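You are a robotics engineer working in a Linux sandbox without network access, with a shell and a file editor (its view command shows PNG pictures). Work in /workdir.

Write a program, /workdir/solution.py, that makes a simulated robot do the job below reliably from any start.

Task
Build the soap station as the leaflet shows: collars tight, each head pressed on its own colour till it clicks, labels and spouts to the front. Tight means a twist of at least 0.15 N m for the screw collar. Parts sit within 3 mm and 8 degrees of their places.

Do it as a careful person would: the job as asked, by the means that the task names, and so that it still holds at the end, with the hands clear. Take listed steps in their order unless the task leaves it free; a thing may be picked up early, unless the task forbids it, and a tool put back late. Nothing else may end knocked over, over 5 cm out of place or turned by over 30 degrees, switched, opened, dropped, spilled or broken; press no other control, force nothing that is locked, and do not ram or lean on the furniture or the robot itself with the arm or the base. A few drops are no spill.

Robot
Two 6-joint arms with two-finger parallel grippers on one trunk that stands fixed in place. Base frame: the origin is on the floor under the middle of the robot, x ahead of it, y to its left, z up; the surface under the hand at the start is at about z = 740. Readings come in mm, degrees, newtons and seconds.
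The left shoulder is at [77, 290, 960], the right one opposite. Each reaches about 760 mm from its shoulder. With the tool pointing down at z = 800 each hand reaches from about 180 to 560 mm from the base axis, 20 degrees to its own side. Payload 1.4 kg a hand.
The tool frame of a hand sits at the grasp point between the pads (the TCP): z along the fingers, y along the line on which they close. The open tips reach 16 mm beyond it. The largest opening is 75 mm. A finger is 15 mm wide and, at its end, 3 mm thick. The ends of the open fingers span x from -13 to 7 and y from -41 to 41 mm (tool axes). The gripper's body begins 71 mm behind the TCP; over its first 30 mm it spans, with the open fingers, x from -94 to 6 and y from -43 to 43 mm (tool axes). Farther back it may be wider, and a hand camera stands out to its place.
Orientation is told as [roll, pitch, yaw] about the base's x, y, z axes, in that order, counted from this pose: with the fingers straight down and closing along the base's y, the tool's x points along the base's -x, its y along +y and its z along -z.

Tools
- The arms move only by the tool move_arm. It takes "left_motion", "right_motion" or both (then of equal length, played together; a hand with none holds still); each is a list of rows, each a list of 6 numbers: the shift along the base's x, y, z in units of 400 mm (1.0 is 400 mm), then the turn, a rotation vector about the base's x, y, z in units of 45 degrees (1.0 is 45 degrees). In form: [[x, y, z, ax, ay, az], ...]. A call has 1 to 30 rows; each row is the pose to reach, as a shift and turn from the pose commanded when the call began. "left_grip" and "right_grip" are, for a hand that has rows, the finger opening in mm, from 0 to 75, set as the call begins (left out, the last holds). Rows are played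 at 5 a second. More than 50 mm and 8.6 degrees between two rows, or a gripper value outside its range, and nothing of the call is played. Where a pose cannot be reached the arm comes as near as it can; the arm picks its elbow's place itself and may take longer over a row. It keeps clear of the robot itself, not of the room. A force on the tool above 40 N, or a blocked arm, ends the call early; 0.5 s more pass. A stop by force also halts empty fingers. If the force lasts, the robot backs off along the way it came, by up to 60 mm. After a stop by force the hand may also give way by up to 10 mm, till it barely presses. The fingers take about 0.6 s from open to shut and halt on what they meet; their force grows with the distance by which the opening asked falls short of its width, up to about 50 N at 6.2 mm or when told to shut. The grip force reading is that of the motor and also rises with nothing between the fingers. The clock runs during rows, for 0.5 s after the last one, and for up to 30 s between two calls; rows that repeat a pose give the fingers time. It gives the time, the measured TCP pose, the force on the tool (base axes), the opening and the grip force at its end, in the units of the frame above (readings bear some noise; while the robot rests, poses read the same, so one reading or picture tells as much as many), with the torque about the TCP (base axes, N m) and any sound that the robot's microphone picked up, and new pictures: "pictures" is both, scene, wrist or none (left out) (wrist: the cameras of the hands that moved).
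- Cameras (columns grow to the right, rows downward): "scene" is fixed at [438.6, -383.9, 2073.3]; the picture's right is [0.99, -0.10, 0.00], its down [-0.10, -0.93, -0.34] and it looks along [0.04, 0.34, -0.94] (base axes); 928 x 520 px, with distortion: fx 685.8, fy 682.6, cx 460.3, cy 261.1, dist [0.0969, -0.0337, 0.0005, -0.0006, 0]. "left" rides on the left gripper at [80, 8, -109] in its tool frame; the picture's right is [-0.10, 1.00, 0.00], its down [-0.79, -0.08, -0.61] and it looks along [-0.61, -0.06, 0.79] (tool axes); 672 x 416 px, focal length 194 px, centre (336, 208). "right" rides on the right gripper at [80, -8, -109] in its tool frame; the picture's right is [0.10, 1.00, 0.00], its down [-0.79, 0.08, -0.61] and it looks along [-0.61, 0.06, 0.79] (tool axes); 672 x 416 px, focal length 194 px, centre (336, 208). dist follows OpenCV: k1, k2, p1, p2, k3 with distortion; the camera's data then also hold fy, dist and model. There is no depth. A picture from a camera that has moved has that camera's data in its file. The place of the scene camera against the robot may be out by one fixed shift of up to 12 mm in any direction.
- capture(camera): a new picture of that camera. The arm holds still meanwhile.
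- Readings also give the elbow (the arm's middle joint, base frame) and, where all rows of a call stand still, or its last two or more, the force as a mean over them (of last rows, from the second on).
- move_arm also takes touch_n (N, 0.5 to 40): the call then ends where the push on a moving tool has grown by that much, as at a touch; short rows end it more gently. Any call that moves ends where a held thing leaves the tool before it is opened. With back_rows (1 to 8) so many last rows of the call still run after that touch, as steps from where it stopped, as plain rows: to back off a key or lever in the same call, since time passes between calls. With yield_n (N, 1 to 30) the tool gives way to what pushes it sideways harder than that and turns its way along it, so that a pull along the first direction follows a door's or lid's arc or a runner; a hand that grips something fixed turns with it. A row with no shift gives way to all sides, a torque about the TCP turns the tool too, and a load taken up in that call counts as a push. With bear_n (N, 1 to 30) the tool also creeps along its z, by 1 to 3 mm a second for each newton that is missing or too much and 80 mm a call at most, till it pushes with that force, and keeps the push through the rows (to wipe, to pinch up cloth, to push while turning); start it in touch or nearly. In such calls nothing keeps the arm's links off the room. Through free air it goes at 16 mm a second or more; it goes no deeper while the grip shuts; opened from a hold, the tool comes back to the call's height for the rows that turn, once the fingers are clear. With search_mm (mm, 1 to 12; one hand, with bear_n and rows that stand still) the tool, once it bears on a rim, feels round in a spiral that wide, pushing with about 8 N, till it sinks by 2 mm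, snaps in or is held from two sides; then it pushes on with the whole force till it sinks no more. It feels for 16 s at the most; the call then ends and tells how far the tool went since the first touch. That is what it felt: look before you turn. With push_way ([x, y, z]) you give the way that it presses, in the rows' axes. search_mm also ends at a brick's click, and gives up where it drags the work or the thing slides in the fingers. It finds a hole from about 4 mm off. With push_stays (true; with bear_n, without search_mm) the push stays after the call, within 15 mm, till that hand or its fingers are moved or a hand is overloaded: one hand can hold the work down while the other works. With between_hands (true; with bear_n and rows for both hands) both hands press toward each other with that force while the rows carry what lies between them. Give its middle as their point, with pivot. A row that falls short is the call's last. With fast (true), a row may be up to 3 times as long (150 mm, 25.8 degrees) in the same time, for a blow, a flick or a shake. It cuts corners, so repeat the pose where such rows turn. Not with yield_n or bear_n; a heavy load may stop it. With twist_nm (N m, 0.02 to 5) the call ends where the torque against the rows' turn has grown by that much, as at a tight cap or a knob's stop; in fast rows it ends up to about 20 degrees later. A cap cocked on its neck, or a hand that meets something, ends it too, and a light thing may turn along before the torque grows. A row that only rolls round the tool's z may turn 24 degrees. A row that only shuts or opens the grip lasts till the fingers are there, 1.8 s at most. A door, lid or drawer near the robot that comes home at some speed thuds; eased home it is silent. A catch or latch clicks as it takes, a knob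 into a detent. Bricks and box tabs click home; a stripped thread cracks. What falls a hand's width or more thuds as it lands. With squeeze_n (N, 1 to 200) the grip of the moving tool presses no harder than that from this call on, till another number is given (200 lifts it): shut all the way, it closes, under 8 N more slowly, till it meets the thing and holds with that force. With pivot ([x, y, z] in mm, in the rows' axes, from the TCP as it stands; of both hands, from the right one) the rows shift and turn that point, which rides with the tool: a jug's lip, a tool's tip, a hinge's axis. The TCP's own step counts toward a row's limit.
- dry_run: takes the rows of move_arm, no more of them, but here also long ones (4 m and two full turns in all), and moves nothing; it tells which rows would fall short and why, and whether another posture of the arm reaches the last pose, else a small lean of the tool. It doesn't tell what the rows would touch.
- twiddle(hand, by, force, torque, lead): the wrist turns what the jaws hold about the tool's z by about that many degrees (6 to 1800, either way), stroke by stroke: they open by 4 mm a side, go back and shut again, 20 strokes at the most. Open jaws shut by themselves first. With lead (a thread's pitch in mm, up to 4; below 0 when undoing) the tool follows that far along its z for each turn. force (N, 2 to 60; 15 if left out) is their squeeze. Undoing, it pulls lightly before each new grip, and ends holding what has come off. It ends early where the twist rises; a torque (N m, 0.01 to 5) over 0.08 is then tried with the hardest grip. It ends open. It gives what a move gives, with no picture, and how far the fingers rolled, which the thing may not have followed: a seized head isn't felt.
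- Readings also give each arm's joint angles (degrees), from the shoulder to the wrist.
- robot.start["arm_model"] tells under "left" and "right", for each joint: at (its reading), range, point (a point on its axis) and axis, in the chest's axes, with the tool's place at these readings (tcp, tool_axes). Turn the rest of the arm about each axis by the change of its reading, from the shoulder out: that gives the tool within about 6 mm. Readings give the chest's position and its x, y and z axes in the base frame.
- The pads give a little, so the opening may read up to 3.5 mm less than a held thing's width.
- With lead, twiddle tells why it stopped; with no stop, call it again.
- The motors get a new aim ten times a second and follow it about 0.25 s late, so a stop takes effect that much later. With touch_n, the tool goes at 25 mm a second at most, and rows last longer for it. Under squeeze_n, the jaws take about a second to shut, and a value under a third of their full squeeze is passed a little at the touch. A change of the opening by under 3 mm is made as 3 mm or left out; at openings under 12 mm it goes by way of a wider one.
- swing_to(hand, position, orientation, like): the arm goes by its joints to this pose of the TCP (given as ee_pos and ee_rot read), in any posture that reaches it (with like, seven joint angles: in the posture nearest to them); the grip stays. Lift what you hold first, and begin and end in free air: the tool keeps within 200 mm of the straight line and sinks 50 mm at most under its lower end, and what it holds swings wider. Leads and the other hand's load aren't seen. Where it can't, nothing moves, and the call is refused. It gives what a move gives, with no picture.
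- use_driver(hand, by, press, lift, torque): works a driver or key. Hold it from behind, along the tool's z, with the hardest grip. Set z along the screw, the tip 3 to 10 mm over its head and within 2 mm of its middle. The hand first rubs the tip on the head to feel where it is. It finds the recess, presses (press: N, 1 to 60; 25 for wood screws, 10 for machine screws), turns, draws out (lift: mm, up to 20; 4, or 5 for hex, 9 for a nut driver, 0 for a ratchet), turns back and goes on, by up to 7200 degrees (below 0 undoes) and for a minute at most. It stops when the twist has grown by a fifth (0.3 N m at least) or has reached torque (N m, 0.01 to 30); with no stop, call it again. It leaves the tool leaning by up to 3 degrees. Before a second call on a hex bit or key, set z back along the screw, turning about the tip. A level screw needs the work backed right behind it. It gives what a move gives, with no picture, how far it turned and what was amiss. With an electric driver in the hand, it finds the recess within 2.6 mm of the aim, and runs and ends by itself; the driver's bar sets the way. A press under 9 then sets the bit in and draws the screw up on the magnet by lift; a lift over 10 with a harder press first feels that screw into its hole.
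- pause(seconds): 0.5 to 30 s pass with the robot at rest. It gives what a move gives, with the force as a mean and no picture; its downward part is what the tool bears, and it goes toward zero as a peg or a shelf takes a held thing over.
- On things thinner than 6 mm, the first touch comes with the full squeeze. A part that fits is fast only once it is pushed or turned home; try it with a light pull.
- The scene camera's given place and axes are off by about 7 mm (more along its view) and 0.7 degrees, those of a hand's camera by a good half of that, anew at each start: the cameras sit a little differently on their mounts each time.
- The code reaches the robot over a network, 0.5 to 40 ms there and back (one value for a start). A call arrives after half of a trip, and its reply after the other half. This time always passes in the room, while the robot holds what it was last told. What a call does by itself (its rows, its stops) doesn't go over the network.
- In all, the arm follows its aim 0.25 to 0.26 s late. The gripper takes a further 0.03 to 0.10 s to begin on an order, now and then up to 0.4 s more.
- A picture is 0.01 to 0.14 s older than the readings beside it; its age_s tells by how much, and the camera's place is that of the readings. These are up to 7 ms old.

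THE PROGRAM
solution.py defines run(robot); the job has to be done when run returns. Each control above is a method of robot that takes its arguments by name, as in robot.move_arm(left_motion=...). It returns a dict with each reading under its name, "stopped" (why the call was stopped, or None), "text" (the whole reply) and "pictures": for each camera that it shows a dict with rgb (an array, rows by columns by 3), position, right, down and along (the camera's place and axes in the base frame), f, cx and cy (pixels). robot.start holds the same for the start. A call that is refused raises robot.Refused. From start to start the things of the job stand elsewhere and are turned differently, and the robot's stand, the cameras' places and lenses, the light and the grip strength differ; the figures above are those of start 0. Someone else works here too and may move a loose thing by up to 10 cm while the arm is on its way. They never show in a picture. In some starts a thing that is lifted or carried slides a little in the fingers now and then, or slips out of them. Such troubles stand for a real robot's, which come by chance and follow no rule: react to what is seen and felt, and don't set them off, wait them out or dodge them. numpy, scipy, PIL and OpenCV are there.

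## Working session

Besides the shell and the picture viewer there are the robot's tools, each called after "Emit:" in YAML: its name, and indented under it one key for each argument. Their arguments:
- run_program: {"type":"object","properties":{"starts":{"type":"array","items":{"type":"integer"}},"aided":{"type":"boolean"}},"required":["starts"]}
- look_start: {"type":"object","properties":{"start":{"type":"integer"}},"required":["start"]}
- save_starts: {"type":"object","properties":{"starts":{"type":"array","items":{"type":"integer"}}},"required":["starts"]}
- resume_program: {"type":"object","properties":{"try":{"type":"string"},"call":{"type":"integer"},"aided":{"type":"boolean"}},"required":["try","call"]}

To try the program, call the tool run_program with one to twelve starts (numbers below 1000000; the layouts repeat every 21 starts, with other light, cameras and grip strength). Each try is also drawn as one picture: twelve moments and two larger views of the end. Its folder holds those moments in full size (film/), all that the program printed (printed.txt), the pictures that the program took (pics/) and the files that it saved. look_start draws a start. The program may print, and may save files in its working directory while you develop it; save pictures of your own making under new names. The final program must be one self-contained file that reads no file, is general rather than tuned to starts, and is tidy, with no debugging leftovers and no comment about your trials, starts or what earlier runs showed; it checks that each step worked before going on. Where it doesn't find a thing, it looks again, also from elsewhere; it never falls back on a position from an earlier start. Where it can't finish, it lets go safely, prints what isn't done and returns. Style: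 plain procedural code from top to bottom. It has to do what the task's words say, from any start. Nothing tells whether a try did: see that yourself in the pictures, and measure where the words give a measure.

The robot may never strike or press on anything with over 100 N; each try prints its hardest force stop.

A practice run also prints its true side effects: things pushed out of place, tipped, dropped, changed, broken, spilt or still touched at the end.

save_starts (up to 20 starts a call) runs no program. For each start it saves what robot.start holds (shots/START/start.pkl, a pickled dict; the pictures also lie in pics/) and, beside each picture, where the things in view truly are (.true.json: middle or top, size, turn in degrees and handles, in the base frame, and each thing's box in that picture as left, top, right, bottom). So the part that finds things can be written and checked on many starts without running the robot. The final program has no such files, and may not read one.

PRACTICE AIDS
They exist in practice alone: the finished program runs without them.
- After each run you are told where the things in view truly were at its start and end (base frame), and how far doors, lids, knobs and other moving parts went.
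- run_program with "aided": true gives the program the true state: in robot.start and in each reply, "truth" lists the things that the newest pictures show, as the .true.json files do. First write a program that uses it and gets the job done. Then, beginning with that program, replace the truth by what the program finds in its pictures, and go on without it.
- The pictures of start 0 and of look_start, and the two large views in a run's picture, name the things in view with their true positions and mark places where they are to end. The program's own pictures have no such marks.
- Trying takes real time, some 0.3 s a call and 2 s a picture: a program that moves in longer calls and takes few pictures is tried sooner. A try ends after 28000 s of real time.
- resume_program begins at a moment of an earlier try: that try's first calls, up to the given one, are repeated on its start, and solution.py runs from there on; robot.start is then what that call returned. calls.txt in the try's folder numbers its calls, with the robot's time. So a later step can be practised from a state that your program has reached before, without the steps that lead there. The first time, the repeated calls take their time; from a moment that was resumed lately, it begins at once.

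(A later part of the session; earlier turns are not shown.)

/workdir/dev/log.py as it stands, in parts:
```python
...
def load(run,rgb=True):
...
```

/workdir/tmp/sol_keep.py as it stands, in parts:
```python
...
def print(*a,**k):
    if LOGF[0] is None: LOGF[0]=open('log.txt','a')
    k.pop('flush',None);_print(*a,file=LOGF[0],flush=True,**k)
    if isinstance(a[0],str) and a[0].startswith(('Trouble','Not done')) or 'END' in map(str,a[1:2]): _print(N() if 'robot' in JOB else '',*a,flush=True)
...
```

```bash
cd /workdir && cat src/55_survey.py src/60_plan.py
```

```text
# ---------------------------------------------------------------- looking round

# Where each hand takes its first pictures: azimuth, distance, height, yaw and lean.
SURVEY = ((-35, 300, 970, 0, 10), (-25, 380, 980, 0, 40), (-30, 380, 950, 40, 0), (-35, 410, 950, -50, 8),
          (0, 330, 960, -70, 15), (25, 380, 970, -90, 10), (10, 360, 990, 0, 35), (-10, 380, 970, 95, 10), PARKING)


def views_from(places):
    """A view from each of these (hand, tool pose) that there is a way to."""
    for hand, T in places:
        try:
            travel(hand, T, 75)
        except Trouble:
            continue
        yield look(hand)


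def survey_views():
    return list(views_from((hand, post(hand, *place)) for hand in SIDE for place in SURVEY))


def vantages(point, hands):
    """(hand, tool pose, camera's place) for the views that can be had of a point."""
    options = []
    for hand, yaw, lean, aside in itertools.product(hands, range(0, 360, 20), (0, -20, 20, 40, 55), (0, -150, 150)):
        T = aim(point, yaw, lean) @ shift(-20, aside, -170 + abs(aside) / 2)
        T = raised(T, max(0, TABLE + 165 - T[2, 3]))
        if leeway(hand, T) > 8 and clearance(moved(T, hand_points(hand, 75))) > 25:
            options.append((hand, T, (T @ ARMS[hand]['mount'])[:3, 3]))
    return options


def views_of(point, hands=tuple(SIDE), count=5, side=None):
    """New views of a point, each from as far as can be from those before; with a side, only from that direction."""
    options, eyes = vantages(point, hands), []
    if side is not None:
        options = [item for item in options if (item[2] - point) @ side > 0.45 * math.dist(item[2], point) + 20]
    for _ in range(min(count, len(options))):
        hand, T, eye = options.pop(int(np.argmax([
            min((math.dist(eye, other) for other in eyes), default=0) - apart(T, tool(hand)) / 4 for hand, T, eye in options])))
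        eyes.append(eye)
        yield from views_from([(hand, T)])


def good_fits(views, guesses, **options):
    """(view, fit of the holder) for those of one hand's views in which the holder fits well."""
    fits = [(view, fit_thing(view, THINGS['holder'], on_table(guess, 3, 1), guess, **options))
            for view, guess in zip(views, guesses)]
    usual = np.percentile([result['share'] for _, result in fits], 80)
    return [(view, result) for view, result in fits if result['share'] > max(0.3, 0.72 * usual) and result['length'] > 40]


def gauge(views):
    """Find the holder, and by it the errors of both arms. Tells whether that worked."""
    def own(hand):
        return [view for view in views if view['hand'] == hand]

    def sightings(hand):
        return good_fits(own(hand), itertools.repeat(holder['pose']), slide=9, sway=(1, 4))

    holder = add_thing('holder', 'holder')
    seen = {hand: [(candidates(holder, [view], shift(), 1, reach=450) or [(0, shift())])[0] for view in own(hand)]
            for hand in SIDE}
    best, first = max(seen['left'] + seen['right'], key=lambda item: item[0])[1], []
    for hand in SIDE:
        guesses = [turned_like(pose, best) if apart(pose, best) < 70 else best for _, pose in seen[hand]]
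        first.append(good_fits(own(hand), guesses, slide=18, sway=(3, 10)))
    if min(map(len, first)) < 2:
        return False
    holder['pose'] = best
    calibrate_arms(first[0] + first[1])
    find_leaflet(views)
    for hand in SIDE:
        views.extend(views_of(raised(holder['pose'], 40)[:3, 3], [hand], 8 - len(sightings(hand))))
    calibrate_arms(sightings('left') + sightings('right'))
    set_pose(holder, holder['pose'])
    return True


def find_leaflet(views):
    """The leaflet is only something to keep clear of."""
    THINGS.pop('leaflet', None)
    leaflet = add_thing('leaflet', 'leaflet')
    for score, pose in candidates(leaflet, views, shift(), 1):
        if score > 0.45:
            set_pose(leaflet, pose)
    if leaflet['pose'] is None:
        del THINGS['leaflet']


def make_sure_of_front(thing, views):
    """Tell the front from these views and, while it is in doubt, from views of the two likeliest sides."""
    find_front(thing, views)
    sides = [-(thing['pose'] @ turn('z', k * SYMMETRY[thing['kind']]))[:3, 1] for k in np.argsort(-thing['votes'])[:2]]
    middle = moved(thing['pose'], (0, 0, 45))
    more = itertools.chain(*(views_of(middle, count=2, side=side) for side in sides))
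    while front_in_doubt(thing) and (view := next(more, None)):
        find_front(thing, [view])
    if thing['kind'] == 'holder' and front_in_doubt(thing):
        raise Stuck("the front of the holder can't be told")


def search(thing):
    """Look for a thing round where it last was, then all over the table."""
    views = survey_views()
    if thing['last'] is not None:
        views += views_of((*thing['last'][:2, 3], TABLE + 20), count=3)
        find(thing, views, 9, centre=thing['last'][:2, 3], reach=250)
    if thing['pose'] is None:
        find(thing, views, 9)
    if thing['pose'] is None:
        for place in ((750, 300), (750, -100), (500, -500), (250, -200), (250, 200), (500, 550)):
            views += views_of((*place, TABLE), count=2)
        if not find(thing, views, 9):
            raise Stuck(f"the {thing['name']} is nowhere to be seen")
    if thing['kind'] in ('holder', 'bottle'):
        make_sure_of_front(thing, views)


def survey():
    """Find everything that the job needs."""
    views = survey_views()
    for hand in SIDE:
        calibrate_mount(hand, [view for view in views if view['hand'] == hand])
    if not gauge(views):
        for place in ((350, 200), (350, -200), (550, 0)):
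            for hand in SIDE:
                views += views_of((*place, TABLE), [hand], 2)
        if not gauge(views):
            raise Stuck('the holder is nowhere to be seen')
    find_leaflet(views)
    block = add_thing('block', 'block')
    for number in (1, 2, 3):
        set_seat(add_thing(f'insert {number}', 'insert'), block, shift(60 * (number - 2), 0, 100.5))
    loose = ([block, add_thing('bar', 'bar')]
             + [add_thing(f'{colour} {kind}', kind, None, colour) for kind in ('bottle', 'head') for colour in COLOURS]
             + [add_thing(f'collar {number}', 'collar') for number in (1, 2, 3)])
    for thing in loose:
        find(thing, views)
    for thing in [THINGS['holder']] + loose:
        if thing['pose'] is None:
            search(thing)
        elif thing['kind'] in ('holder', 'bottle'):
            make_sure_of_front(thing, views)
    JOB['places'] = [thing['pose'][:2, 3] for thing in loose] + [
        (THINGS['holder']['pose'][:2, 3] + JOB['robot'].start[hand + '_ee_pos'][:2]) / 2 for hand in SIDE]
# ---------------------------------------------------------------- choosing a grip

LEANS = (0, 10, -10, 20, -20, 30, -30, 40, -40, 50, 60, 70, 78, 85)
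LIFT = dict(bottle=70, bar=45, insert=108, collar=35, head=35)      # straight up from where it is taken
HOVER = dict(bottle=36, bar=42, insert=104, collar=60, head=40)     # where it is lined up, above its seat
ENTRY = dict(bottle=27, bar=31, insert=32, collar=32, head=13)      # just short of the narrow part of the way
SHORT = dict(bottle=0, bar=12, insert=0, collar=10, head=0)         # where it is let go


def lifted(T, by):
    """A pose raised straight up or, close to the robot's stand, up and away from it."""
    return shift(0.8 * by * (T[0, 3] < 215), 0, by) @ T


def grip_at(point, yaw, lean, width, cost=0.0, floor=None, skew=0, tilt=0):
    """A way to take a thing: the tool's pose on it before the fingers shut, and once they hold it.

    With a floor, the fingertips come down to that height. Fingers that shut askew turn the thing square to them.
    """
    T = shift(*point) @ turn('x', tilt) @ aim((0, 0, 0), yaw, lean) @ shift(z=-8)
    if floor is not None:
        T = raised(T, floor - moved(T, [(-7, 0, 17), (7.5, 0, 17)])[:, 2].min())
    return dict(pose=shift(*point) @ turn('z', skew) @ inverse(shift(*point)) @ T, held=T, width=width, skew=skew, tilt=tilt,
                opening=min(75.0, width + 16 + abs(skew) * 0.6),
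                cost=cost + 0.1 * abs(lean) + 0.8 * abs(skew) + 0.8 * abs(tilt))


def grips(kind):
    """The ways to take a thing that stands upright, in its own axes."""
    around, origin = range(0, 360, 15), (0, 0, 0)
    if kind == 'bottle':
        return ([grip_at((0, 0, 68), yaw, lean, 48) for yaw in range(0, 360, 90) for lean in LEANS]
                + [grip_at(origin, yaw, lean, 24, 5, 93.5) for yaw in around for lean in LEANS])
    if kind == 'bar':
        return [grip_at((x, 0, 0), yaw, lean, 42, abs(x) / 3 + 10 * (floor > 0), floor, skew, tilt)
                for x in (0, -25, 25) for yaw in (0, 180) for skew in (0, -10, 10, -18, 18, -26, 26)
                for lean in (0, 15, -15, 30, -30, 38, 45, 50) for floor, tilt in ((-5, 0), (3, 0), (0.5, -16), (0.5, 16))]
    if kind == 'insert':
        return [grip_at(origin, yaw, lean, 13, 0, 4.5) for yaw in range(0, 360, 10) for lean in LEANS]
    if kind == 'collar':
        return [grip_at(origin, yaw, lean, 33, 0, 4.5) for yaw in around for lean in LEANS[:11]]
    return [grip_at(origin, yaw, lean, 27, abs(wrapped(yaw - 90, 180)) / 15, 4.5) for yaw in around
            for lean in LEANS[:11] if abs(wrapped(yaw - 90, 180)) <= 45]


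def reach_cost(hand, T, lift):
    least = min(leeway(hand, T), leeway(hand, lifted(T, lift)))
    return 0.02 * max(0, 22 - least) ** 2 if least > 1.5 else math.inf


def room_cost(hand, thing, pose, grasp, lift, opening):
    """How cramped the hand is on a thing at this pose, and on the way up."""
    points, *higher = (moved(lifted(pose @ grasp, up), hand_points(hand, opening)) for up in (0, lift / 2, lift))
    palm = points[:len(PALM_SKINS[hand])]
    least = min(palm[:, 2].min() - TABLE - 5, gap_to(palm, pose, BULK[thing['kind']]),
                *(clearance(some, [thing['name']]) for some in (points, *higher)))
    if least < 2.5 or points[:, 2].min() < TABLE + 2.5 or gap_to(points, pose, BULK[thing['kind']]) < 1.5:
        return math.inf
    return 0.15 * max(0, 12 - least) ** 2


def grip_cost(hand, thing, pose, grip, use):
    """How awkward a grip is to 'take', to 'leave' or to 'fit' a thing at this pose; infinite if it can't be used."""
    kind = thing['kind']
    low, high = (SHORT[kind], HOVER[kind]) if use == 'fit' else (0, LIFT[kind])
    grasp, opening = (grip['pose'], grip['opening']) if use == 'take' else (grip['held'], grip['width'] + 10)
    cost = reach_cost(hand, raised(pose @ grasp, low), high - low)
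    if cost < math.inf:
        cost += room_cost(hand, thing, raised(pose, low), grasp, high - low, opening)
    if cost < math.inf and use == 'take' and grip['skew']:
        turned = moved(pose @ grasp @ inverse(grip['held']), thing['skin'])
        cost += math.inf if clearance(turned, [thing['name'], 'rest']) < 8 else 0
    if kind == 'bar' and use == 'fit':   # it lies askew in a tilted hand, and hides the holder from one that leans far
        cost += 3 * abs(grip['tilt']) + 1.5 * max(0, slant(grasp @ DOWN) - 28)
    return cost


def goals_like(thing, goal):
    """The poses in which a thing is as good as at this goal."""
    period = dict(bar=180, insert=10, collar=15).get(thing['kind'], 360)
    return [goal @ turn('z', yaw) for yaw in range(0, 360, period)]


def usable(thing, poses, use, among=None):
    """(cost, hand, number of the grip, pose) for the grips that work on a thing at any of these poses, best first.

    An earlier result may name the grips to choose among. A grip that is like one tried before counts as worse.
    """
    found, costs = [], {}
    choices = list(itertools.product(SIDE, range(len(GRIPS[thing['kind']]))))
    if among:
        choices = list(dict.fromkeys(item[1:3] for item in among))[:100]
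    for (hand, number), pose in itertools.product(choices, poses):
        grip = GRIPS[thing['kind']][number]
        T = pose @ grip['pose' if use == 'take' else 'held']
        key = hand, grip['width'], (np.round(T, 3) + 0.0).tobytes()
        if key not in costs:
            costs[key] = grip_cost(hand, thing, pose, grip, use) + 4 * sum(
                hand == other and np.linalg.norm(untwist(inverse(T) @ tried)[:3]) < 25 for other, tried in thing['tried'])
        if costs[key] < math.inf:
            found.append((costs[key] + grip['cost'] / 2, hand, number, pose))
    return sorted(found, key=lambda item: item[0])


def carries(thing, takes, puts):
    """The plans that join a way of taking a thing to a way of putting it, best first."""
    ends = {}
    for cost, hand, number, goal in puts:
        ends.setdefault((hand, number), []).append((cost, goal))
    plans = [dict(cost=cost + more + np.linalg.norm(untwist(inverse(start) @ goal)[:3]) / 400, hand=hand, number=number,
                  grip=GRIPS[thing['kind']][number], start=start, goal=goal)
             for cost, hand, number, start in takes for more, goal in ends.get((hand, number), ())]
    return sorted(plans, key=lambda plan: plan['cost'])


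def can_approach(hand, thing, T, opening):
    """Whether there is a way to a tool pose on a thing. Near the robot's own body, the robot is asked."""
    way = route(hand, tool(hand), lifted(T, LIFT[thing['kind']]), opening)
    near = gap_to(moved(T, hand_points(hand, opening)), np.eye(4), BULK['stand']) < 60
    return way is not None and not (near and meets_body(hand, way + [T]))


def has_way(thing, plan):
    hand, kind, grip = plan['hand'], thing['kind'], plan['grip']
    T = plan['start'] @ grip['pose']
    if not can_approach(hand, thing, T, grip['opening']):
        return False
    thing['hand'] = hand
    way = route(hand, lifted(T, LIFT[kind]), raised(plan['goal'] @ grip['held'], HOVER[kind]),
                grip['width'], moved(inverse(grip['held']), thing['skin']), kind in ('bottle', 'bar'))
    thing['hand'] = None
    return way is not None


def first_with_way(thing, plans):
    """The first of these plans that can be carried out, trying each tool pose once and only so many."""
    failed = []
    for plan in plans:
        T = plan['start'] @ plan['grip']['pose']
        if len(failed) < 12 and not any(np.allclose(T, other, atol=0.01) for other in failed):
            if has_way(thing, plan):
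                return plan
            failed.append(T)
    return None


def free_spots(thing):
    """For each of a few places where a thing can be set down, the poses that it may have there.

    They lie among the other things, and so on the table. The bar is laid on the bottles' necks, between its holes.
    """
    if thing['kind'] == 'bar':
        return [[THINGS['holder']['pose'] @ shift(x, 0, FLOOR + NECK_TOP) @ turn('z', yaw)
                 for x in (-PITCH / 2, PITCH / 2) for yaw in (0, 180)]]
    known = np.array([other['last'][:2, 3] for other in THINGS.values() if other['kind'] not in ('stand', 'leaflet')])
    sides = ConvexHull(np.vstack([known, JOB['places']])).equations
    spots = []
    for x, y in itertools.product(range(260, 640, 20), range(-440, 441, 20)):
        if (sides @ (x, y, 1)).max() < 10:
            room = min(gap_to(np.array([(x, y, TABLE + z) for z in (5, 110)]), other['pose'], BULK[other['kind']])
                       for other in THINGS.values() if other is not thing and other['pose'] is not None)
            spots.append((min(room, 110) - abs(math.hypot(x - 60, abs(y) - 300) - 380) / 8, x, y))
    chosen = []
    for _, x, y in sorted(spots, reverse=True):
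        if all(math.dist((x, y), other) > 90 for other in chosen):
            chosen.append((x, y))
    return [[pose for pose in (shift(x, y, TABLE) @ turn('z', yaw) @ RESTS[thing['kind']][0] for yaw in range(0, 360, 30))
             if clearance(moved(pose, thing['skin']), [thing['name']]) > 15] for x, y in chosen[:6]]


def plan_relay(thing, takes, puts):
    """The best plan for setting a thing down such that it can then be carried to its goal, or None."""
    best = None
    for poses in free_spots(thing):
        onward = {id(plan['start']): plan['cost'] for plan in carries(thing, usable(thing, poses, 'take', puts), puts)[::-1]}
        plans = [dict(plan, cost=plan['cost'] + onward[id(plan['goal'])], relay=True)
                 for plan in carries(thing, takes, usable(thing, poses, 'leave', takes)) if id(plan['goal']) in onward]
        plan = first_with_way(thing, sorted(plans, key=lambda plan: plan['cost']))
        if plan and (best is None or plan['cost'] < best['cost']):
            best = plan
        if best and best['cost'] < takes[0][0] + puts[0][0] + 6:
            break
    return best


def plan_carry(thing, goal):
    """How to bring a thing to its goal: straight there or, where that is awkward, first to a better place."""
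    takes, puts = usable(thing, [thing['pose']], 'take'), usable(thing, goals_like(thing, goal), 'fit')
    if not takes or not puts:
        return None
    plan = first_with_way(thing, carries(thing, takes, puts))
    needed = plan is None or front_in_doubt(thing)
    if needed or (plan['cost'] > takes[0][0] + puts[0][0] + 15 and thing['kind'] != 'insert'):
        relay = plan_relay(thing, takes, puts)
        if relay and (needed or relay['cost'] + 8 < plan['cost']):
            return relay
    return plan


GRIPS = {kind: grips(kind) for kind in LIFT}
```

```bash
cd /workdir && cat src/40_find.py; cat dev/e2.py; cat tmp/jt.py; cat tmp/rd.py tmp/lg.sh
```

```text
# ---------------------------------------------------------------- finding things

# For each paint: the least and the most of brightness, of redness and of yellowness.
TINTS = dict(table=((0.62, -0.08, -0.05), (2, 0.08, 0.17)), black=((0, -0.15, -0.25), (0.33, 0.15, 0.2)),
             purple=((0, 0.17, -1), (2, 2, 0.12)), orange=((0, 0.35, 0.52), (2, 2, 3)), teal=((0, -2, -2), (2, -0.18, -0.04)),
             wood=((0.28, 0.12, 0.2), (2, 0.35, 0.5)), label=((0.5, -0.13, -0.2), (2, 0.13, 0.12)),
             paper=((0.5, -0.1, -0.3), (2, 0.1, -0.045)), white=((0.6, -0.1, -0.3), (2, 0.1, -0.045)),
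             bore=((0, -0.15, -0.25), (0.42, 0.22, 0.4)))
CELL = 4.0
PLAN = np.stack(np.meshgrid(np.arange(120, 920, CELL), np.arange(-700, 701, CELL), indexing='ij'), -1)
SYMMETRY = dict(holder=180, bottle=90, bar=180, block=180, collar=1)

# How each kind may rest above the table, the usual way first. The bar lies on its rest, the table or the bottles.
RESTS = dict(bar=[shift(z=12), shift(), shift(z=FLOOR + NECK_TOP - 5)],
             bottle=[shift(), shift(-45, 0, 24) @ turn('y', 90)],
             insert=[shift(z=12) @ turn('y', 84.5)],
             collar=[shift()],
             head=[shift(), shift(z=17.7) @ turn('y', 180)])


def painted(view, paint):
    """Which pixels may show this paint. Chrome is whatever does not look like the table."""
    if paint in ('chrome', 'mirror'):
        return 1 - painted(view, 'table')
    tones = view['tones']
    return cv2.inRange(np.dstack([tones[..., 0], tones[..., 1:] / (tones[..., :1] + 0.1)]), *TINTS[paint]) / np.float32(255)


def uncovered(view):
    """Which pixels show neither the hand nor a known thing."""
    mask = np.ones(view['tones'].shape[:2], np.uint8)
    for T, piece in surroundings(view):
        corners = moved(T, piece['corners'])
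        if corners[:, 2].max() > 15:
            corners[:, 2] = np.maximum(corners[:, 2], 5)
            cv2.fillConvexPoly(mask, cv2.convexHull(project(view, corners).round().astype(np.int32)), 0)
    return cv2.erode(mask, np.ones((5, 5))).astype(np.float32)


def evidence(views, plan, slices):
    """For each (paint, height), a map over the plan with the share of the views that show the paint there."""
    sums = np.zeros((len(slices), *plan.shape[:2], 2), np.float32)
    for view in views:
        free, from_room = uncovered(view), inverse(camera(view))
        layers = {paint: np.dstack([painted(view, paint) * free, free]) for paint in {paint for paint, _ in slices}}
        level = (plan @ from_room[:3, :2].T + from_room[:3, 3]).astype(np.float32)
        for total, (paint, z) in zip(sums, slices):
            points = level + np.float32((TABLE + z) * from_room[:3, 2])
            pixels = points[..., :2] / np.maximum(points[..., 2:], 1) * np.float32(view['f']) + np.float32(view['centre'])
            weight = np.minimum(1, (1.3 * view['f']) ** 2 / np.einsum('ijk,ijk->ij', points, points)) * (points[..., 2] > 15)
            total += cv2.remap(layers[paint], pixels, None, cv2.INTER_LINEAR) * weight[..., None]
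    return sums[..., 0] / (sums[..., 1] + 0.15)


def stencils(thing, rest):
    """Level cuts through a resting thing, as (paint, height): weights that add up to 1 on it and -1 round it."""
    half = int(np.linalg.norm(moved(rest, corners_of(thing['shape']))[:, :2], axis=1).max() / CELL) + 6
    x, y = np.mgrid[-half:half + 1, -half:half + 1] * CELL
    cuts = {}
    for member, seat in (item for item in group(thing) if item[0] is thing or item[0]['kind'] == 'bottle'):
        paint = member['colour'] or ('black' if member['kind'] == 'holder' else member['shape'][0]['paint'])
        pieces = [piece for piece in member['shape'] if piece['paint'] == paint]
        heights = moved(rest @ seat, corners_of(pieces))[:, 2]
        for z in heights.min() + np.ptp(heights) * np.array((0.15, 0.5, 0.83)):
            points = moved(inverse(rest @ seat), np.dstack([x, y, np.full(x.shape, z)]))
            inside = np.any([(points @ p['planes'][:, :3].T + p['planes'][:, 3]).max(-1) < 1 for p in pieces], axis=0)
            away = ndimage.distance_transform_edt(~inside) * CELL
            cuts[paint, z] = inside, (away > 5) & (away < 17)
    if thing['kind'] == 'collar' and slant(rest) < 45:
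        bore, ring = np.hypot(x, y) < 5, np.abs(np.hypot(x, y) - 12) < 3
        cuts = {(paint, z): cuts[paint, z], ('bore', 18): (bore, ring), ('label', 18): (ring, bore)}
    if thing['kind'] == 'leaflet':
        front, ends = (np.abs(x) < 210) & (np.abs(y + 20) < 16), (np.abs(np.abs(x) - 225) < 10) & (np.abs(y) < 16)
        cuts = {(paint, 2): (inside, front | ends), ('table', 2): (front | ends, inside)}
    return {key: np.float32(on / on.sum() - off / off.sum()) for key, (on, off) in cuts.items() if on.any()}


def candidates(thing, views, rest, count, centre=(450, 0), reach=900):
    """The best few (score, pose) for a thing that rests in this way within reach of a point; 1 is the top score."""
    cuts = stencils(thing, rest)
    near = np.abs(PLAN - centre) < reach + thing['size']
    plan = PLAN[near[:, 0, 0]][:, near[0, :, 1]]
    maps = evidence(views, plan, list(cuts))
    allowed = (np.linalg.norm(plan - centre, axis=2) < reach) & (np.hypot(plan[..., 0] - 60, np.abs(plan[..., 1]) - 300) < 850)
    period = SYMMETRY.get(thing['kind'], 360) if slant(rest) < 45 and len(cuts) <= 3 else 360
    found = []
    for yaw in range(0, period, 4 if thing['size'] > 130 else 10):
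        score = 1
        for chart, cut in zip(maps, cuts.values()):
            turned = cv2.warpAffine(cut, cv2.getRotationMatrix2D((len(cut) // 2,) * 2, yaw, 1), cut.shape)
            score = score * np.maximum(cv2.filter2D(chart, -1, turned), 0.02) ** (1 / len(cuts))
        peaks = np.argwhere((score == cv2.dilate(score, np.ones((5, 5)))) & allowed & (score > 0.1))
        found += [(float(score[i, j]), plan[i, j], yaw) for i, j in peaks]
    best, gap = [], min(30, 0.6 * thing['size'])
    for score, place, yaw in sorted(found, key=lambda item: -item[0]):
        if len(best) < count and all(math.dist(place, p) > gap or abs(wrapped(yaw - a, period)) > 25 for _, p, a in best):
            best.append((score, place, yaw))
    return [(score, shift(*place, TABLE) @ turn('z', yaw) @ rest) for score, place, yaw in best]


def clearest(views, thing, pose, count):
    """The views that show most of a thing's outline at this pose."""
    def length(view):
        T = inverse(camera(view)) @ pose
        if not in_picture(view, T[:3, 3], -40):
            return 0
        return outline(view, [(T, piece) for piece in thing['shape']], hand_pieces(view))['weights'].sum()
    return [view for seen, view in sorted(zip(map(length, views), views), key=lambda item: -item[0])[:count] if seen > 8]


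def refined(views, thing, pose, doubt):
    """Fit a thing that rests on the table to several views. Gives its pose and the share of its outline found."""
    found, length = 0.0, 1e-6
    for number, view in enumerate(views + views[:1]):
        result = fit_things(view, group(thing), pose, doubt, slide=0 if number else 9, sway=(0.2, 1))
        pose, doubt = result['pose'], result['doubt'] + on_table(pose, 0.5, 0.5)
        found, length = found + result['share'] * result['length'], length + result['length']
    return pose, found / length


def on_table(pose, place, yaw):
    """The doubt about a thing that can only shift and turn on the table."""
    return spread((0.05, 0.05, yaw, place, place, 0.3), inverse(pose) @ shift(*pose[:3, 3]))


def turned_like(pose, other):
    """A pose, or the same turned round, whichever is more like another."""
    return pose @ turn('z', 180 * round((heading(other) - heading(pose)) / 180))


def find(thing, views, ways=1, **region):
    """Search the views for a thing on the table, in its first few ways of resting. Tells whether it was found."""
    set_pose(thing, None)
    found = []
    for rest in RESTS.get(thing['kind'], [shift()])[:ways]:
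        for score, guess in candidates(thing, views, rest, 8 if thing['kind'] == 'collar' else 3, **region):
            if thing['kind'] in ('holder', 'block') and thing['last'] is not None:
                guess = turned_like(guess, thing['last'])
            perched = rest[2, 3] > BAR_SEAT
            doubt = on_table(guess, 6, 12) + spread((8, 4, 0, 0, 0, 8)) * perched
            pose, share = refined(clearest(views, thing, guess, 3), thing, guess, doubt)
            if score > 0.2 and share > 0.35:
                found.append((score * share, pose if perched else upright(pose @ inverse(rest), TABLE) @ rest))
    if found:
        set_pose(thing, max(found, key=lambda item: item[0])[1])
        thing['votes'] = 0
        if thing['kind'] == 'bar' and abs(thing['pose'][2, 3] - TABLE - 12) < 1:
            add_thing('rest', 'rest', upright(thing['pose'], TABLE))
    return bool(found)


def looks_bare(view, thing):
    """Whether a view shows mostly table where a thing should be."""
    T = inverse(camera(view)) @ thing['pose']
    points = moved(T, thing['skin'])
    pixels = project(view, points[in_picture(view, points)])
    hit = cast(rays(view, pixels), [(T, piece) for piece in thing['shape']] + surroundings(view, [thing['name']]))[1]
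    own = (hit >= 0) & (hit < len(thing['shape']))
    return own.any() and sample(painted(view, 'table'), pixels[None, own]).mean() > 0.4


def tally(view, thing, T, paints):
    """How many pixels would show these paints on a thing's front, for a pose in the camera's axes, and how many do."""
    corners = corners_of(piece for piece in thing['shape'] if piece['paint'] in paints)
    sight = inverse(T)[:3, 3] - corners.mean(0)
    pixels = project(view, moved(T, corners)[in_picture(view, moved(T, corners), -60)])
    counts = np.zeros(2)
    if len(pixels) and -sight[1] > 0.3 * np.linalg.norm(sight):
        low, high = np.clip([pixels.min(0), pixels.max(0) + 1], 0, view['tones'].shape[1::-1]).astype(int)
        step = max(1, round(math.sqrt(np.prod(high - low) / 900)))
        rows, columns = np.mgrid[low[1]:high[1]:step, low[0]:high[0]:step].reshape(2, -1)
        own = [(T, piece) for piece in thing['shape']]
        hit = cast(rays(view, np.c_[columns, rows]), own + surroundings(view, [thing['name']]))[1]
        for number, piece in enumerate(thing['shape']):
            if piece['paint'] in paints:
                shown = painted(view, piece['paint'])[rows, columns][hit == number]
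                counts += step ** 2 * np.array([len(shown), shown.sum()])
    return counts


def front_votes(thing, view):
    """For each turn that leaves a bottle's or the holder's outline as it is: how much a view speaks for it."""
    paints, par = (COLOURS, 0.15) if thing['kind'] == 'holder' else (['label'], 0.2)
    result = fit_thing(view, thing, on_table(thing['pose'], 1, 1), slide=15, sway=(0.5, 3))
    due, seen = np.transpose([tally(view, thing, result['in_camera'] @ turn('z', yaw), paints)
                              for yaw in range(0, 360, SYMMETRY[thing['kind']])])
    return (seen / par - due) / (due + 150) * (result['share'] > 0.3)


def find_front(thing, views):
    """Turn a bottle's or the holder's pose so that its label or name plates are most likely in front."""
    votes = thing['votes'] + sum(front_votes(thing, view) for view in views)
    set_pose(thing, thing['pose'] @ turn('z', votes.argmax() * SYMMETRY[thing['kind']]))
    thing['votes'] = np.roll(votes, -votes.argmax())


def front_in_doubt(thing):
    return thing['kind'] in ('holder', 'bottle') and thing['votes'][0] < thing['votes'][1:].max() + 0.5
# development wrappers: logging, snapshots, resuming
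import pickle,json,glob
RESUME=json.load(open('/workdir/tmp/resume.json')) if os.path.exists('/workdir/tmp/resume.json') else {}
_print=print;LOGF=[None]
def print(*a,**k):
    if LOGF[0] is None: LOGF[0]=open('log.txt','a')
    k.pop('flush',None);_print(*a,file=LOGF[0],flush=True,**k)
    if isinstance(a[0],str) and a[0].startswith(('Trouble','Not done')) or 'END' in map(str,a[1:2]): _print(N() if 'robot' in JOB else '',*a,flush=True)
def N(): return JOB['robot'].n+JOB.get('n0',0)
def truth_of(kind_name,near=None):
    ts=[t for t in JOB.get('truth',[]) if kind_name in t['name']]
    return min(ts,key=lambda t:np.linalg.norm(np.subtract(t['centre'],near))) if ts else None
TN=dict(bottle='bottle',bar='locking bar',insert='pump insert',collar='collar',head='pump head')
_look=look
def look(hand):
    moves=[]
    for _ in range(5):
        before, JOB['reply'] = read_pose(hand), JOB['robot'].pause(seconds=0.5);moves.append(round(apart(before,read_pose(hand)),1))
        if moves[-1]<1.2: break
    if len(moves)>1: print(f'    {N()} SWING',moves)
    pic=JOB['robot'].capture(camera=hand);v=make_view(hand,pic['pictures'][hand]);v['n']=N()
    if 'truth' in pic:
        JOB['truth']=pic['truth'];h=truth_of('station holder',(0,0,0))
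        if h: JOB['H']=shift(*h['centre'][:2],740)@turn('z',h['yaw'])
        th=JOB.get('part')
        if th and 'H' in JOB and not JOB.get('quiet'):
            t=truth_of(TN[th['kind']],tool(hand)[:3,3])
            if t: print(f"    {N()} TRUE {t['name']} on holder",moved(inverse(JOB['H']),t['centre'])[:2],'foot',t['foot_top_z'][0]-740,'yaw',round(wrapped(t['yaw']-heading(JOB['H']))),'tilt',t['tilt'],flush=True)
    return v
_send=send
def send(hand,commands,may_stop=False,**o):
    try: return _send(hand,commands,may_stop,**o)
    finally:
        r=JOB['reply']
        if JOB.get('loud') or r['stopped'] or r.get('heard') or 'out of reach' in r['text']:
            T=true_pose(hand,backward(hand,inverse(shoulder(hand))@ARMS[hand]['command'])[0],ARMS[hand]['errors']);p=tool(hand)
            print(f"      {N()} z {p[2,3]-740:.1f} lag",-shortfall(hand,T)[3:]+ARMS[hand]['trim'][3:],'yaw',round(as_polar(hand,p)[3]),'F',r[hand+'_contact_force'],'Mz',r[hand+'_torque'][2],'op',r[hand+'_opening'],r['stopped'] or '',r.get('heard') or '','OOR' if 'out of reach' in r['text'] else '',flush=True)
def traced(name,loud=None,quiet=None,show=lambda *a:''):
    f=globals()[name]
    def g(*a,**k):
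        old=JOB.get('loud'),JOB.get('quiet'),VERBOSE[0];t0=time.process_time()
        if loud is not None: JOB['loud']=loud
        if quiet is not None: JOB['quiet']=quiet;VERBOSE[0]=not quiet
        print(f'{N()} {name}',show(*a),flush=True)
        try: return f(*a,**k)
        finally: JOB['loud'],JOB['quiet'],VERBOSE[0]=old
    globals()[name]=g
def _show_take(hand,thing,grip):
    JOB['part']=thing;return f"{hand} {thing['name']} w{grip['width']} {as_polar(hand,thing['pose']@grip['pose'])} in thing {as_polar('left',shoulder('left')@shift(300)@grip['pose'])[3:]}"
traced('take',show=_show_take);traced('survey',quiet=True);traced('search',quiet=True,show=lambda t:t['name']);traced('take_stock',quiet=True)
traced('lower',loud=True);traced('push_down',loud=True);traced('press',show=lambda t,s:t['name']);traced('tighten',loud=True);traced('line_up',loud=False,show=lambda h,s:as_polar(h,THINGS['holder']['pose']@s@ARMS[h]['grasp']));traced('check');traced('set_down');traced('let_go',loud=False)
traced('make_sure_of_front',quiet=True,show=lambda t,v:t['name']);traced('check_label',quiet=True)
_see_station=see_station
def see_station(view,*a):
    st,d=_see_station(view,*a)
    if view['held']:
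        P=inverse(st)@camera(view)@inverse(view['grasp']@ARMS[view['hand']]['mount']);msg=''
        th=THINGS[view['held']];t=truth_of(TN[th['kind']],tool(view['hand'])[:3,3]) if 'H' in JOB else None
        if t:
            c=corners_of(th['shape']);e=moved(P,(c.min(0)+c.max(0))/2)-moved(inverse(JOB['H']),t['centre'])
            a=heading(inverse(st)@tool(view['hand'])@DOWN);msg=f"ERR {th['kind']} {moved(turn('z',-a),e)} lean {as_polar(view['hand'],tool(view['hand']))[4]:.0f}"
        print('    EST',view['held'],P[:3,3],round(heading(P),1),msg)
    return st,d
_see_held=see_held
def see_held(view,*a):
    _see_held(view,*a)
    print('    HELD z',round((tool(view['hand'])@inverse(view['grasp']))[2,3]-740,1))
_recover=recover
def recover():
    if JOB.get('saved')==N(): return _recover()
    JOB['saved']=N();pickle.dump((ARMS,THINGS,{},JOB['places']),open(f'state_{N():04d}.pkl','wb'));print(N(),'state',round(JOB['reply']['time_s']),'s cpu',round(time.process_time()),flush=True)
    _recover()
_run=run
def run(robot):
    robot=Log(robot)
    if RESUME and robot.start['time_s']>1:
        A,T,R,P=pickle.load(open(f"/workdir/{RESUME['try']}/state_{RESUME['call']:04d}.pkl",'rb'));ARMS.update(A);THINGS.update(T)
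        for a in A.values(): a.setdefault('shut',False)
        for t in T.values():
            for k,v in dict(tried=[],seen=True,fast=True,clicked=False,turned=0,votes=np.array([9.,0,0,0])).items(): t.setdefault(k,v)
        JOB.update(robot=robot,reply=robot.start,places=P,n0=RESUME['call']);fresh()
        global survey,begin
        survey=lambda:None;begin=lambda r:None
    if 'EXPERIMENT' in globals(): return EXPERIMENT(robot)
    _run(robot);print(N(),'END',round(JOB['reply']['time_s']),'s; fitted',len(group(THINGS['holder']))-1)
exec(open('/workdir/tmp/d6.py').read().split("if __name__")[0])
rows=[]
for run in sorted(glob.glob('runs/03[0123]_*')):
    C=load(run,rgb=False);cmd={}
    JOB['reply']=C[0][3]
    for h in SIDE: cmd[h]=read_pose(h)
    for c in C[1:]:
        r=c[3]
        for h in SIDE:
            k=h+'_motion'
            if c[1]=='move_arm' and k in c[2]:
                T0=cmd[h];qs=[backward(h,inverse(shoulder(h))@T0)[0]]
                for row in c[2][k]:
                    T=shift(*(T0[:3,3]+np.array(row[:3])*400))@twist(np.r_[np.array(row[3:])*45,0,0,0])@shift(*-T0[:3,3])@T0
                    qs.append(backward(h,inverse(shoulder(h))@T)[0])
                JOB['reply']=r;cmd[h]=read_pose(h) if r['stopped'] or 'out of reach' in r['text'] else T
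                rows.append(dict(run=run[5:],n=c[0],h=h,qs=np.array(qs),q=read_joints(h),F=r[h+'_contact_force'],M=r[h+'_torque'],st=r['stopped']))
pickle.dump(rows,open('tmp/jt.pkl','wb'))
free=[x for x in rows if len(x['qs'])>5 or (x['run'],x['n'])==('032_start111',331)]
free.sort(key=lambda x:-abs(x['q'][2]-x['qs'][-1][2]))
for x in free[:22]: print(x['run'],x['n'],x['h'][0],'cmd',x['qs'][-1][1:5],'off',(x['q']-x['qs'][-1])[1:4],'elbow path',x['qs'][-5:,2],'min',round(x['qs'][:,2].min()),'M',round(np.linalg.norm(x['M']),2))
import sys;sys.path.insert(0,'/workdir/dev')
from log import load
import numpy as np
np.set_printoptions(precision=1,suppress=True,linewidth=170)
run,a,b=sys.argv[1],int(sys.argv[2]),int(sys.argv[3])
for c in load('runs/'+run,rgb=False)[a:b+1]:
    r=c[3];print(c[0],c[1],{k:(len(v) if isinstance(v,list) else v) for k,v in c[2].items()},r.get('stopped') or '',r.get('heard') or '')
    for h in('left','right'):
        if h+'_ee_pos' in r and (h+'_motion' in c[2]): print('   ',r['time_s'],r[h+'_ee_pos'],r[h+'_ee_rot'],r[h+'_joint angles'],r[h+'_contact_force'],r[h+'_torque'],r[h+'_opening'],'last row',np.array(c[2][h+'_motion'][-1])*[400,400,400,45,45,45])
    for p in r['pictures'].values(): print('     pic age',p.get('age_s'),p['position'])
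#!/bin/bash
# lg.sh run from to : log lines between two call numbers, without the step-by-step lines unless LOUD=1
awk -v a=$2 -v b=$3 -v loud=${LOUD:-0} '{ if ($1 ~ /^[0-9]+$/) n=$1; if (n>=a && n<=b && (loud==1 || $2!="z" || $0 ~ /stopped|snap|thud|OOR/)) print substr($0,1,170)}' runs/$1/log.txt
```

```bash
cd /workdir && cat dev/e1.py dev/aid.py dev/log.py dev/off.py build.py; ls runs | tail -20; ls runs/033_start143 | head -20
```

```text
def pieces_of(thing,T): return [(T,p) for p in thing['shape']]
def fresh():
    for n,t in list(THINGS.items()):
        u=add_thing(n,t['kind'],t['pose'],t['colour']);t.update(shape=u['shape'],skin=u['skin']);THINGS[n]=t
def save_state(name):
    import pickle;pickle.dump((ARMS,THINGS,JOB['robot'].n),open('/workdir/tmp/'+name+'.pkl','wb'))
def load_state(robot,name):
    import pickle;A,T,n=pickle.load(open('/workdir/tmp/'+name+'.pkl','rb'));ARMS.update(A);THINGS.update(T);JOB.update(robot=robot,reply=robot.start);fresh()
_fit_things=fit_things
VERBOSE=[True]
def fit_things(view,members,guess,doubt,**o):
    r=_fit_things(view,members,guess,doubt,**o)
    if VERBOSE[0]:
        names=[t['name'] for t,_ in members]
        print('   ',view.get('n'),'fit',names[0],len(names),round(r['share'],2),round(r['length']),untwist(inverse(guess)@r['pose']),flush=True)
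        view.setdefault('items',[]).append(([(r['in_camera']@P,p) for t,P in members for p in t['shape']],surroundings(view,names)))
        overlay(view,view['items'],f"{view['n']:03d}")
    return r
import sys,os,time;sys.path.insert(0,'/workdir/dev')
from log import Log
np.set_printoptions(precision=1,suppress=True,linewidth=170)
COL={'soap':'purple','lotion':'orange','gel':'teal'}
def from_truth(ts):
    k=dict(insert=0,collar=0,head=0)
    for t in ts:
        n=t['name'];T=shift(*t['centre'][:2],t['foot_top_z'][0])@turn('z',t['yaw'])
        if n=='soap station holder': add_thing('holder','holder',T)
        elif n=='locking bar': add_thing('bar','bar',T)
        elif n=='pump holder': add_thing('block','block',T)
        elif 'bottle' in n: c=COL[n.split()[0]];add_thing(c+' bottle','bottle',T,c)
        elif n=='pump insert': k['insert']+=1;add_thing(f"insert {k['insert']}",'insert',raised(T,95.5))
        elif n=='screw collar': k['collar']+=1;add_thing(f"collar {k['collar']}",'collar',T)
        elif n=='pump head': c=COLOURS[k['head']];k['head']+=1;add_thing(c+' head','head',T@shift(y=13.2),c)
def say(tag,hand,T=None):
    r=JOB['reply'];e=''
    if T is not None: row=as_row(T,tool(hand));e=f'err {row[:3]*400} {row[3:]*45}'
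    print(JOB['robot'].n,tag,e,'F',r[hand+'_contact_force'],'M',r[hand+'_torque'],'op',r[hand+'_opening'],r[hand+'_grasp_force'],r['stopped'] or '',{k:v for k,v in r.items() if not k.startswith(('left_','right_','chest','pictures','text','stopped','truth','time_s'))} or '',flush=True)
def overlay(view,items,name,sc=2.5):
    im=np.clip(view['tones'][...,0]*190,0,255).astype(np.uint8)
    im=view['rgb'][:,:,::-1] if 'rgb' in view else np.dstack([im]*3)
    im=cv2.resize(np.ascontiguousarray(im[:300,120:560]),None,fx=sc,fy=sc,interpolation=cv2.INTER_CUBIC)
    for k,(own,others) in enumerate(items):
        for u in outline(view,own,others)['pixels']: cv2.circle(im,tuple(np.round(((u-[120,0]+.5)*sc-.5)*16).astype(int)),12,[(0,255,0),(255,255,0),(0,0,255)][k%3],-1,cv2.LINE_AA,4)
    os.makedirs('ov',exist_ok=True);cv2.imwrite(f'ov/{name}.jpg',im)
_make_view=make_view
def make_view(hand,picture):
    return dict(_make_view(hand,picture),rgb=picture['rgb'],n=getattr(JOB.get('robot'),'n',0))
def saved_truth(s):
    import json;ts={}
    for c in('scene','left','right'):
        for t in json.load(open(f'/workdir/shots/{s}/pics/000_{c}.true.json'))['things']: ts[t['name'],tuple(t['centre'])]=t
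    from_truth(ts.values())
_say=say
def say(tag,hand,T=None):
    JOB['reply']={k:v for k,v in JOB['reply'].items() if 'allow a turn' not in k};_say(tag,hand,T)
import os,pickle,time,numpy as np,cv2
class Log:
    "dev wrapper: records each call and reply in calls.pkl"
    def __init__(s,robot):
        s.r=robot;s.start=robot.start;s.Refused=robot.Refused;os.makedirs('im',exist_ok=True);s.f=open('calls.pkl','wb');s.n=0
        s.dump('start',{},robot.start)
    def dump(s,name,kw,rep):
        rep=dict(rep)
        for c,p in rep.get('pictures',{}).items(): cv2.imwrite(f'im/{s.n:03d}_{c}.png',p['rgb'][:,:,::-1],[cv2.IMWRITE_PNG_COMPRESSION,1])
        rep['pictures']={c:{k:v for k,v in p.items() if k!='rgb'} for c,p in rep.get('pictures',{}).items()}
        pickle.dump((s.n,name,kw,rep),s.f);s.f.flush()
    def __getattr__(s,name):
        def f(**kw):
            rep=getattr(s.r,name)(**kw);s.n+=1;s.dump(name,kw,rep);return rep
        return f
def load(run,rgb=True):
    out=[]
    with open(run+'/calls.pkl','rb') as f:
        while True:
            try: c=pickle.load(f)
            except EOFError: break
            if rgb:
                for cam,p in c[3]['pictures'].items():
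                    im=cv2.imread(f'{run}/im/{c[0]:03d}_{cam}.png')
                    if im is not None: p['rgb']=im[:,:,::-1].copy()
            out.append(c)
    return out
"offline helpers"
import sys,pickle,types;sys.path.insert(0,'/workdir/dev');sys.path.insert(0,'/workdir/tmp')
exec(open('/workdir/dev/core.py').read());exec(open('/workdir/dev/aid.py').read());exec(open('/workdir/dev/e1.py').read())
from log import load
from m import montage
def view_at(C,n,h):
    k=max(i for i in range(n+1) if h+'_ee_pos' in C[i][3]);JOB['reply']=C[k][3];return dict(make_view(h,C[n][3]['pictures'][h]),n=n)
def drawn(view,items,box=(120,0,560,300),sc=2,gamma=.7):
    x0,y0,x1,y1=box
    im=cv2.resize(np.ascontiguousarray((255*(view['rgb'][y0:y1,x0:x1,::-1]/255)**gamma).astype(np.uint8)),None,fx=sc,fy=sc,interpolation=cv2.INTER_CUBIC)
    for k,(own,others) in enumerate(items):
        for u in outline(view,own,others)['pixels']: cv2.circle(im,tuple(np.round(((u-[x0,y0]+.5)*sc-.5)*16).astype(int)),14,[(0,255,0),(255,255,0),(0,0,255)][k%3],-1,cv2.LINE_AA,4)
    return im
import sys,glob
text='\n\n'.join(open(f).read() for f in sorted(glob.glob('/workdir/src/[0-9]*.py')))
open('/workdir/dev/core.py','w').write(text)
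for f in sys.argv[1:]: text+='\n\n'+open(f).read()
open('/workdir/solution.py','w').write(text)
031_start107
031_start108
031_start112
031_start119
032_start106
032_start111
032_start113
032_start116
032_start117
032_start118
033_start135
033_start137
033_start138
033_start141
033_start142
033_start143
033_start145
033_start146
034_start143
035_start143
calls.pkl
calls.txt
film
film.png
im
log.txt
ov
pics
printed.txt
solution.py
state_0057.pkl
state_0161.pkl
state_0181.pkl
state_0265.pkl
state_0367.pkl
state_0369.pkl
state_0405.pkl
state_0407.pkl
state_0449.pkl
state_0451.pkl
```

```bash
cd /workdir && cat > tmp/jt2.py <<'E'
import pickle,numpy as np
np.set_printoptions(precision=0,suppress=True,linewidth=200)
rows=pickle.load(open('tmp/jt.pkl','rb'))
free=[x for x in rows if len(x['qs'])>5 and np.abs(x['qs'][-1]-x['qs'][0]).max()>8 or (x['run'],x['n'])==('032_start111',331)]
print(len(free))
free.sort(key=lambda x:-np.linalg.norm(x['M']))
for x in free[:24]: print(x['run'],x['n'],x['h'][0],len(x['qs']),'from',x['qs'][0],'cmd',x['qs'][-1],'off',(x['q']-x['qs'][-1]),'F',np.array(x['F']),'M',np.round(np.linalg.norm(x['M']),2),(x['st'] or '')[:20])
E
python tmp/jt2.py; python tmp/rd.py 033_start143 451 456 | cut -c1-260
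```

```text
4099
033_start143 452 l 27 from [ 35.  43.  61.  57.  73. -53.] cmd [ 9. 70. 26. 80. 80. 83.] off [ 0.  0. -2. -7.  1. -0.] F [-10.   2.  -3.] M 1.01 
032_start111 331 l 5 from [ 33.  38.  65.  73.  90. -45.] cmd [ 33.  59.  35.  83.  90. -46.] off [-0.  3. -6. -3. -0. -0.] F [-9.  5. -5.] M 0.88 
033_start138 680 r 7 from [ 29.  54.  49.  62.  50. -69.] cmd [ 33.  37.  83.  24.  69. -24.] off [-0. -0. -0. -0. -1. -0.] F [3. 2. 6.] M 0.34 
033_start137 657 r 7 from [34. 50. 54. 70. 88. 17.] cmd [31. 45. 64. 65. 88. 54.] off [ 0. -0.  0.  0. -0.  0.] F [6. 2. 8.] M 0.33 
033_start137 554 r 10 from [ 42.  47.  43.  68.  77. -39.] cmd [ 41.  53.  38.  80.  69. -82.] off [ 0. -1.  3. -4.  0.  1.] F [-4. -3. -3.] M 0.31 
031_start108 521 r 7 from [36. 37. 79. 45. 91. -3.] cmd [ 37.  39.  74.  52. 103.  37.] off [-0.  0. -1.  0. -0. -3.] F [1. 2. 6.] M 0.31 
032_start118 443 l 7 from [ 28.  41.  70.  70.  97. 101.] cmd [29. 41. 70. 63. 96. 61.] off [ 0. -1.  1. -0. -0.  1.] F [ 4. -3.  9.] M 0.3 
033_start142 510 r 7 from [ 12.  23.  99.  59.  92. -89.] cmd [ 11.  30.  90.  62.  92. -51.] off [ 0. -0. -0.  0.  0. -1.] F [3. 2. 7.] M 0.29 
032_start113 435 r 7 from [35. 36. 82. 33. 95.  9.] cmd [ 38.  43.  69.  50. 113.  50.] off [-0. -0. -0.  0.  0. -1.] F [4. 4. 7.] M 0.28 
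033_start138 687 r 7 from [ 29.  54.  49.  62.  50. -69.] cmd [ 33.  37.  83.  24.  69. -24.] off [-0. -0.  0.  0. -1. -0.] F [4. 1. 5.] M 0.28 
030_start84 435 r 7 from [ 31.  42.  69.  57.  85. -17.] cmd [30. 42. 69. 57. 92. 21.] off [-0. -1.  0.  0. -0. -1.] F [6. 3. 8.] M 0.28 
033_start143 72 l 16 from [  6.   0. 126.  48.  91. -95.] cmd [ 25.  38.  80.  56.  91. -65.] off [-0. -1. -0.  2.  2. -0.] F [ 0.  2. 12.] M 0.27 
033_start138 542 r 7 from [ 29.  49.  56.  68.  69. -71.] cmd [ 30.  43.  68.  52.  78. -30.] off [-0.  0. -1.  0. -0. -1.] F [6. 3. 7.] M 0.27 
033_start138 694 r 7 from [ 29.  54.  50.  62.  50. -69.] cmd [ 33.  37.  83.  23.  69. -24.] off [-0. -0.  0. -0. -1. -0.] F [3. 2. 5.] M 0.27 
032_start118 425 l 7 from [ 28.  41.  69.  70.  97. 101.] cmd [29. 41. 69. 63. 96. 61.] off [ 0. -0.  0.  0.  0.  2.] F [ 4. -2.  6.] M 0.27 
030_start102 387 r 7 from [ 32.  58.  46.  42.  69. -32.] cmd [37. 53. 56. 31. 97.  5.] off [ -2.  -1.   0.  -1. -11. -13.] F [5. 5. 3.] M 0.26 stopped in row 6 (ri
031_start108 593 r 7 from [ 36.  32.  87.  62.  91. -96.] cmd [ 35.  39.  77.  66.  91. -57.] off [-0.  0. -1.  1. -0. -1.] F [4. 3. 6.] M 0.26 
032_start118 530 r 7 from [ 37.  46.  60.  70.  71. -82.] cmd [ 37.  40.  73.  52.  78. -40.] off [ 0. -0. -0.  1. -0. -0.] F [3. 2. 6.] M 0.26 
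031_start107 360 r 7 from [ 28.  40.  73.  52.  75. -42.] cmd [30. 38. 77. 45. 88. -2.] off [-0. -0. -0.  0.  0. -1.] F [4. 3. 8.] M 0.26 
033_start138 514 r 7 from [ 29.  49.  55.  69.  69. -71.] cmd [ 30.  43.  67.  53.  78. -30.] off [-0.  0. -1.  1. -0. -1.] F [4. 2. 7.] M 0.25 
033_start137 689 r 8 from [33. 48. 59. 67. 88. 32.] cmd [33. 49. 45. 80. 88. 33.] off [-0.  0. -0. -2.  0. -0.] F [-1. -1. -1.] M 0.25 
033_start142 688 r 7 from [ 33.  30.  88.  63.  92. -90.] cmd [ 32.  37.  78.  67.  92. -51.] off [ 0. -1.  0.  0.  0. -1.] F [-5. -4.  4.] M 0.25 
033_start135 620 r 7 from [22. 33. 84. 62. 89. 56.] cmd [21. 27. 94. 58. 89. 95.] off [-0.  0. -1.  1. -0. -1.] F [-0. -2.  9.] M 0.25 
031_start108 508 r 6 from [ 37.  39.  74.  53. 103.  37.] cmd [ 37.  45.  64.  68. 110.  73.] off [-0.  0. -1.  1.  0. -1.] F [3. 3. 8.] M 0.25 
451 capture {'camera': 'left'}  
     pic age 0.026 [465.8 115.6 977.6]
452 move_arm {'left_motion': 26, 'left_grip': 58.0}  
    684.3 [601.0, 143.5, 860.4] [-12.8, 7.7, 71.9] [9.0, 70.1, 0.0, 25.0, 73.3, 80.5, 82.7] [-9.9, 1.5, -2.8] [-0.09, -1.0, -0.05] 59.8 last row [104.8 149.3 -54.6  -7.3  49.3 156.9]
453 move_arm {'left_motion': 7, 'left_grip': 58.0}  
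    686.3 [587.2, 39.1, 806.7] [-3.8, 29.3, 90.4] [15.3, 71.0, 0.0, 42.9, 53.4, 63.1, 109.8] [10.9, -2.3, -1.7] [0.05, 0.05, 0.02] 59.8 last row [  21.4 -112.3  -39.7  -21.     2.5   16.1]
454 pause {'seconds': 0.5}  
455 pause {'seconds': 0.5}  
456 capture {'camera': 'left'}  
     pic age 0.024 [571.5  21.2 943.4]
```

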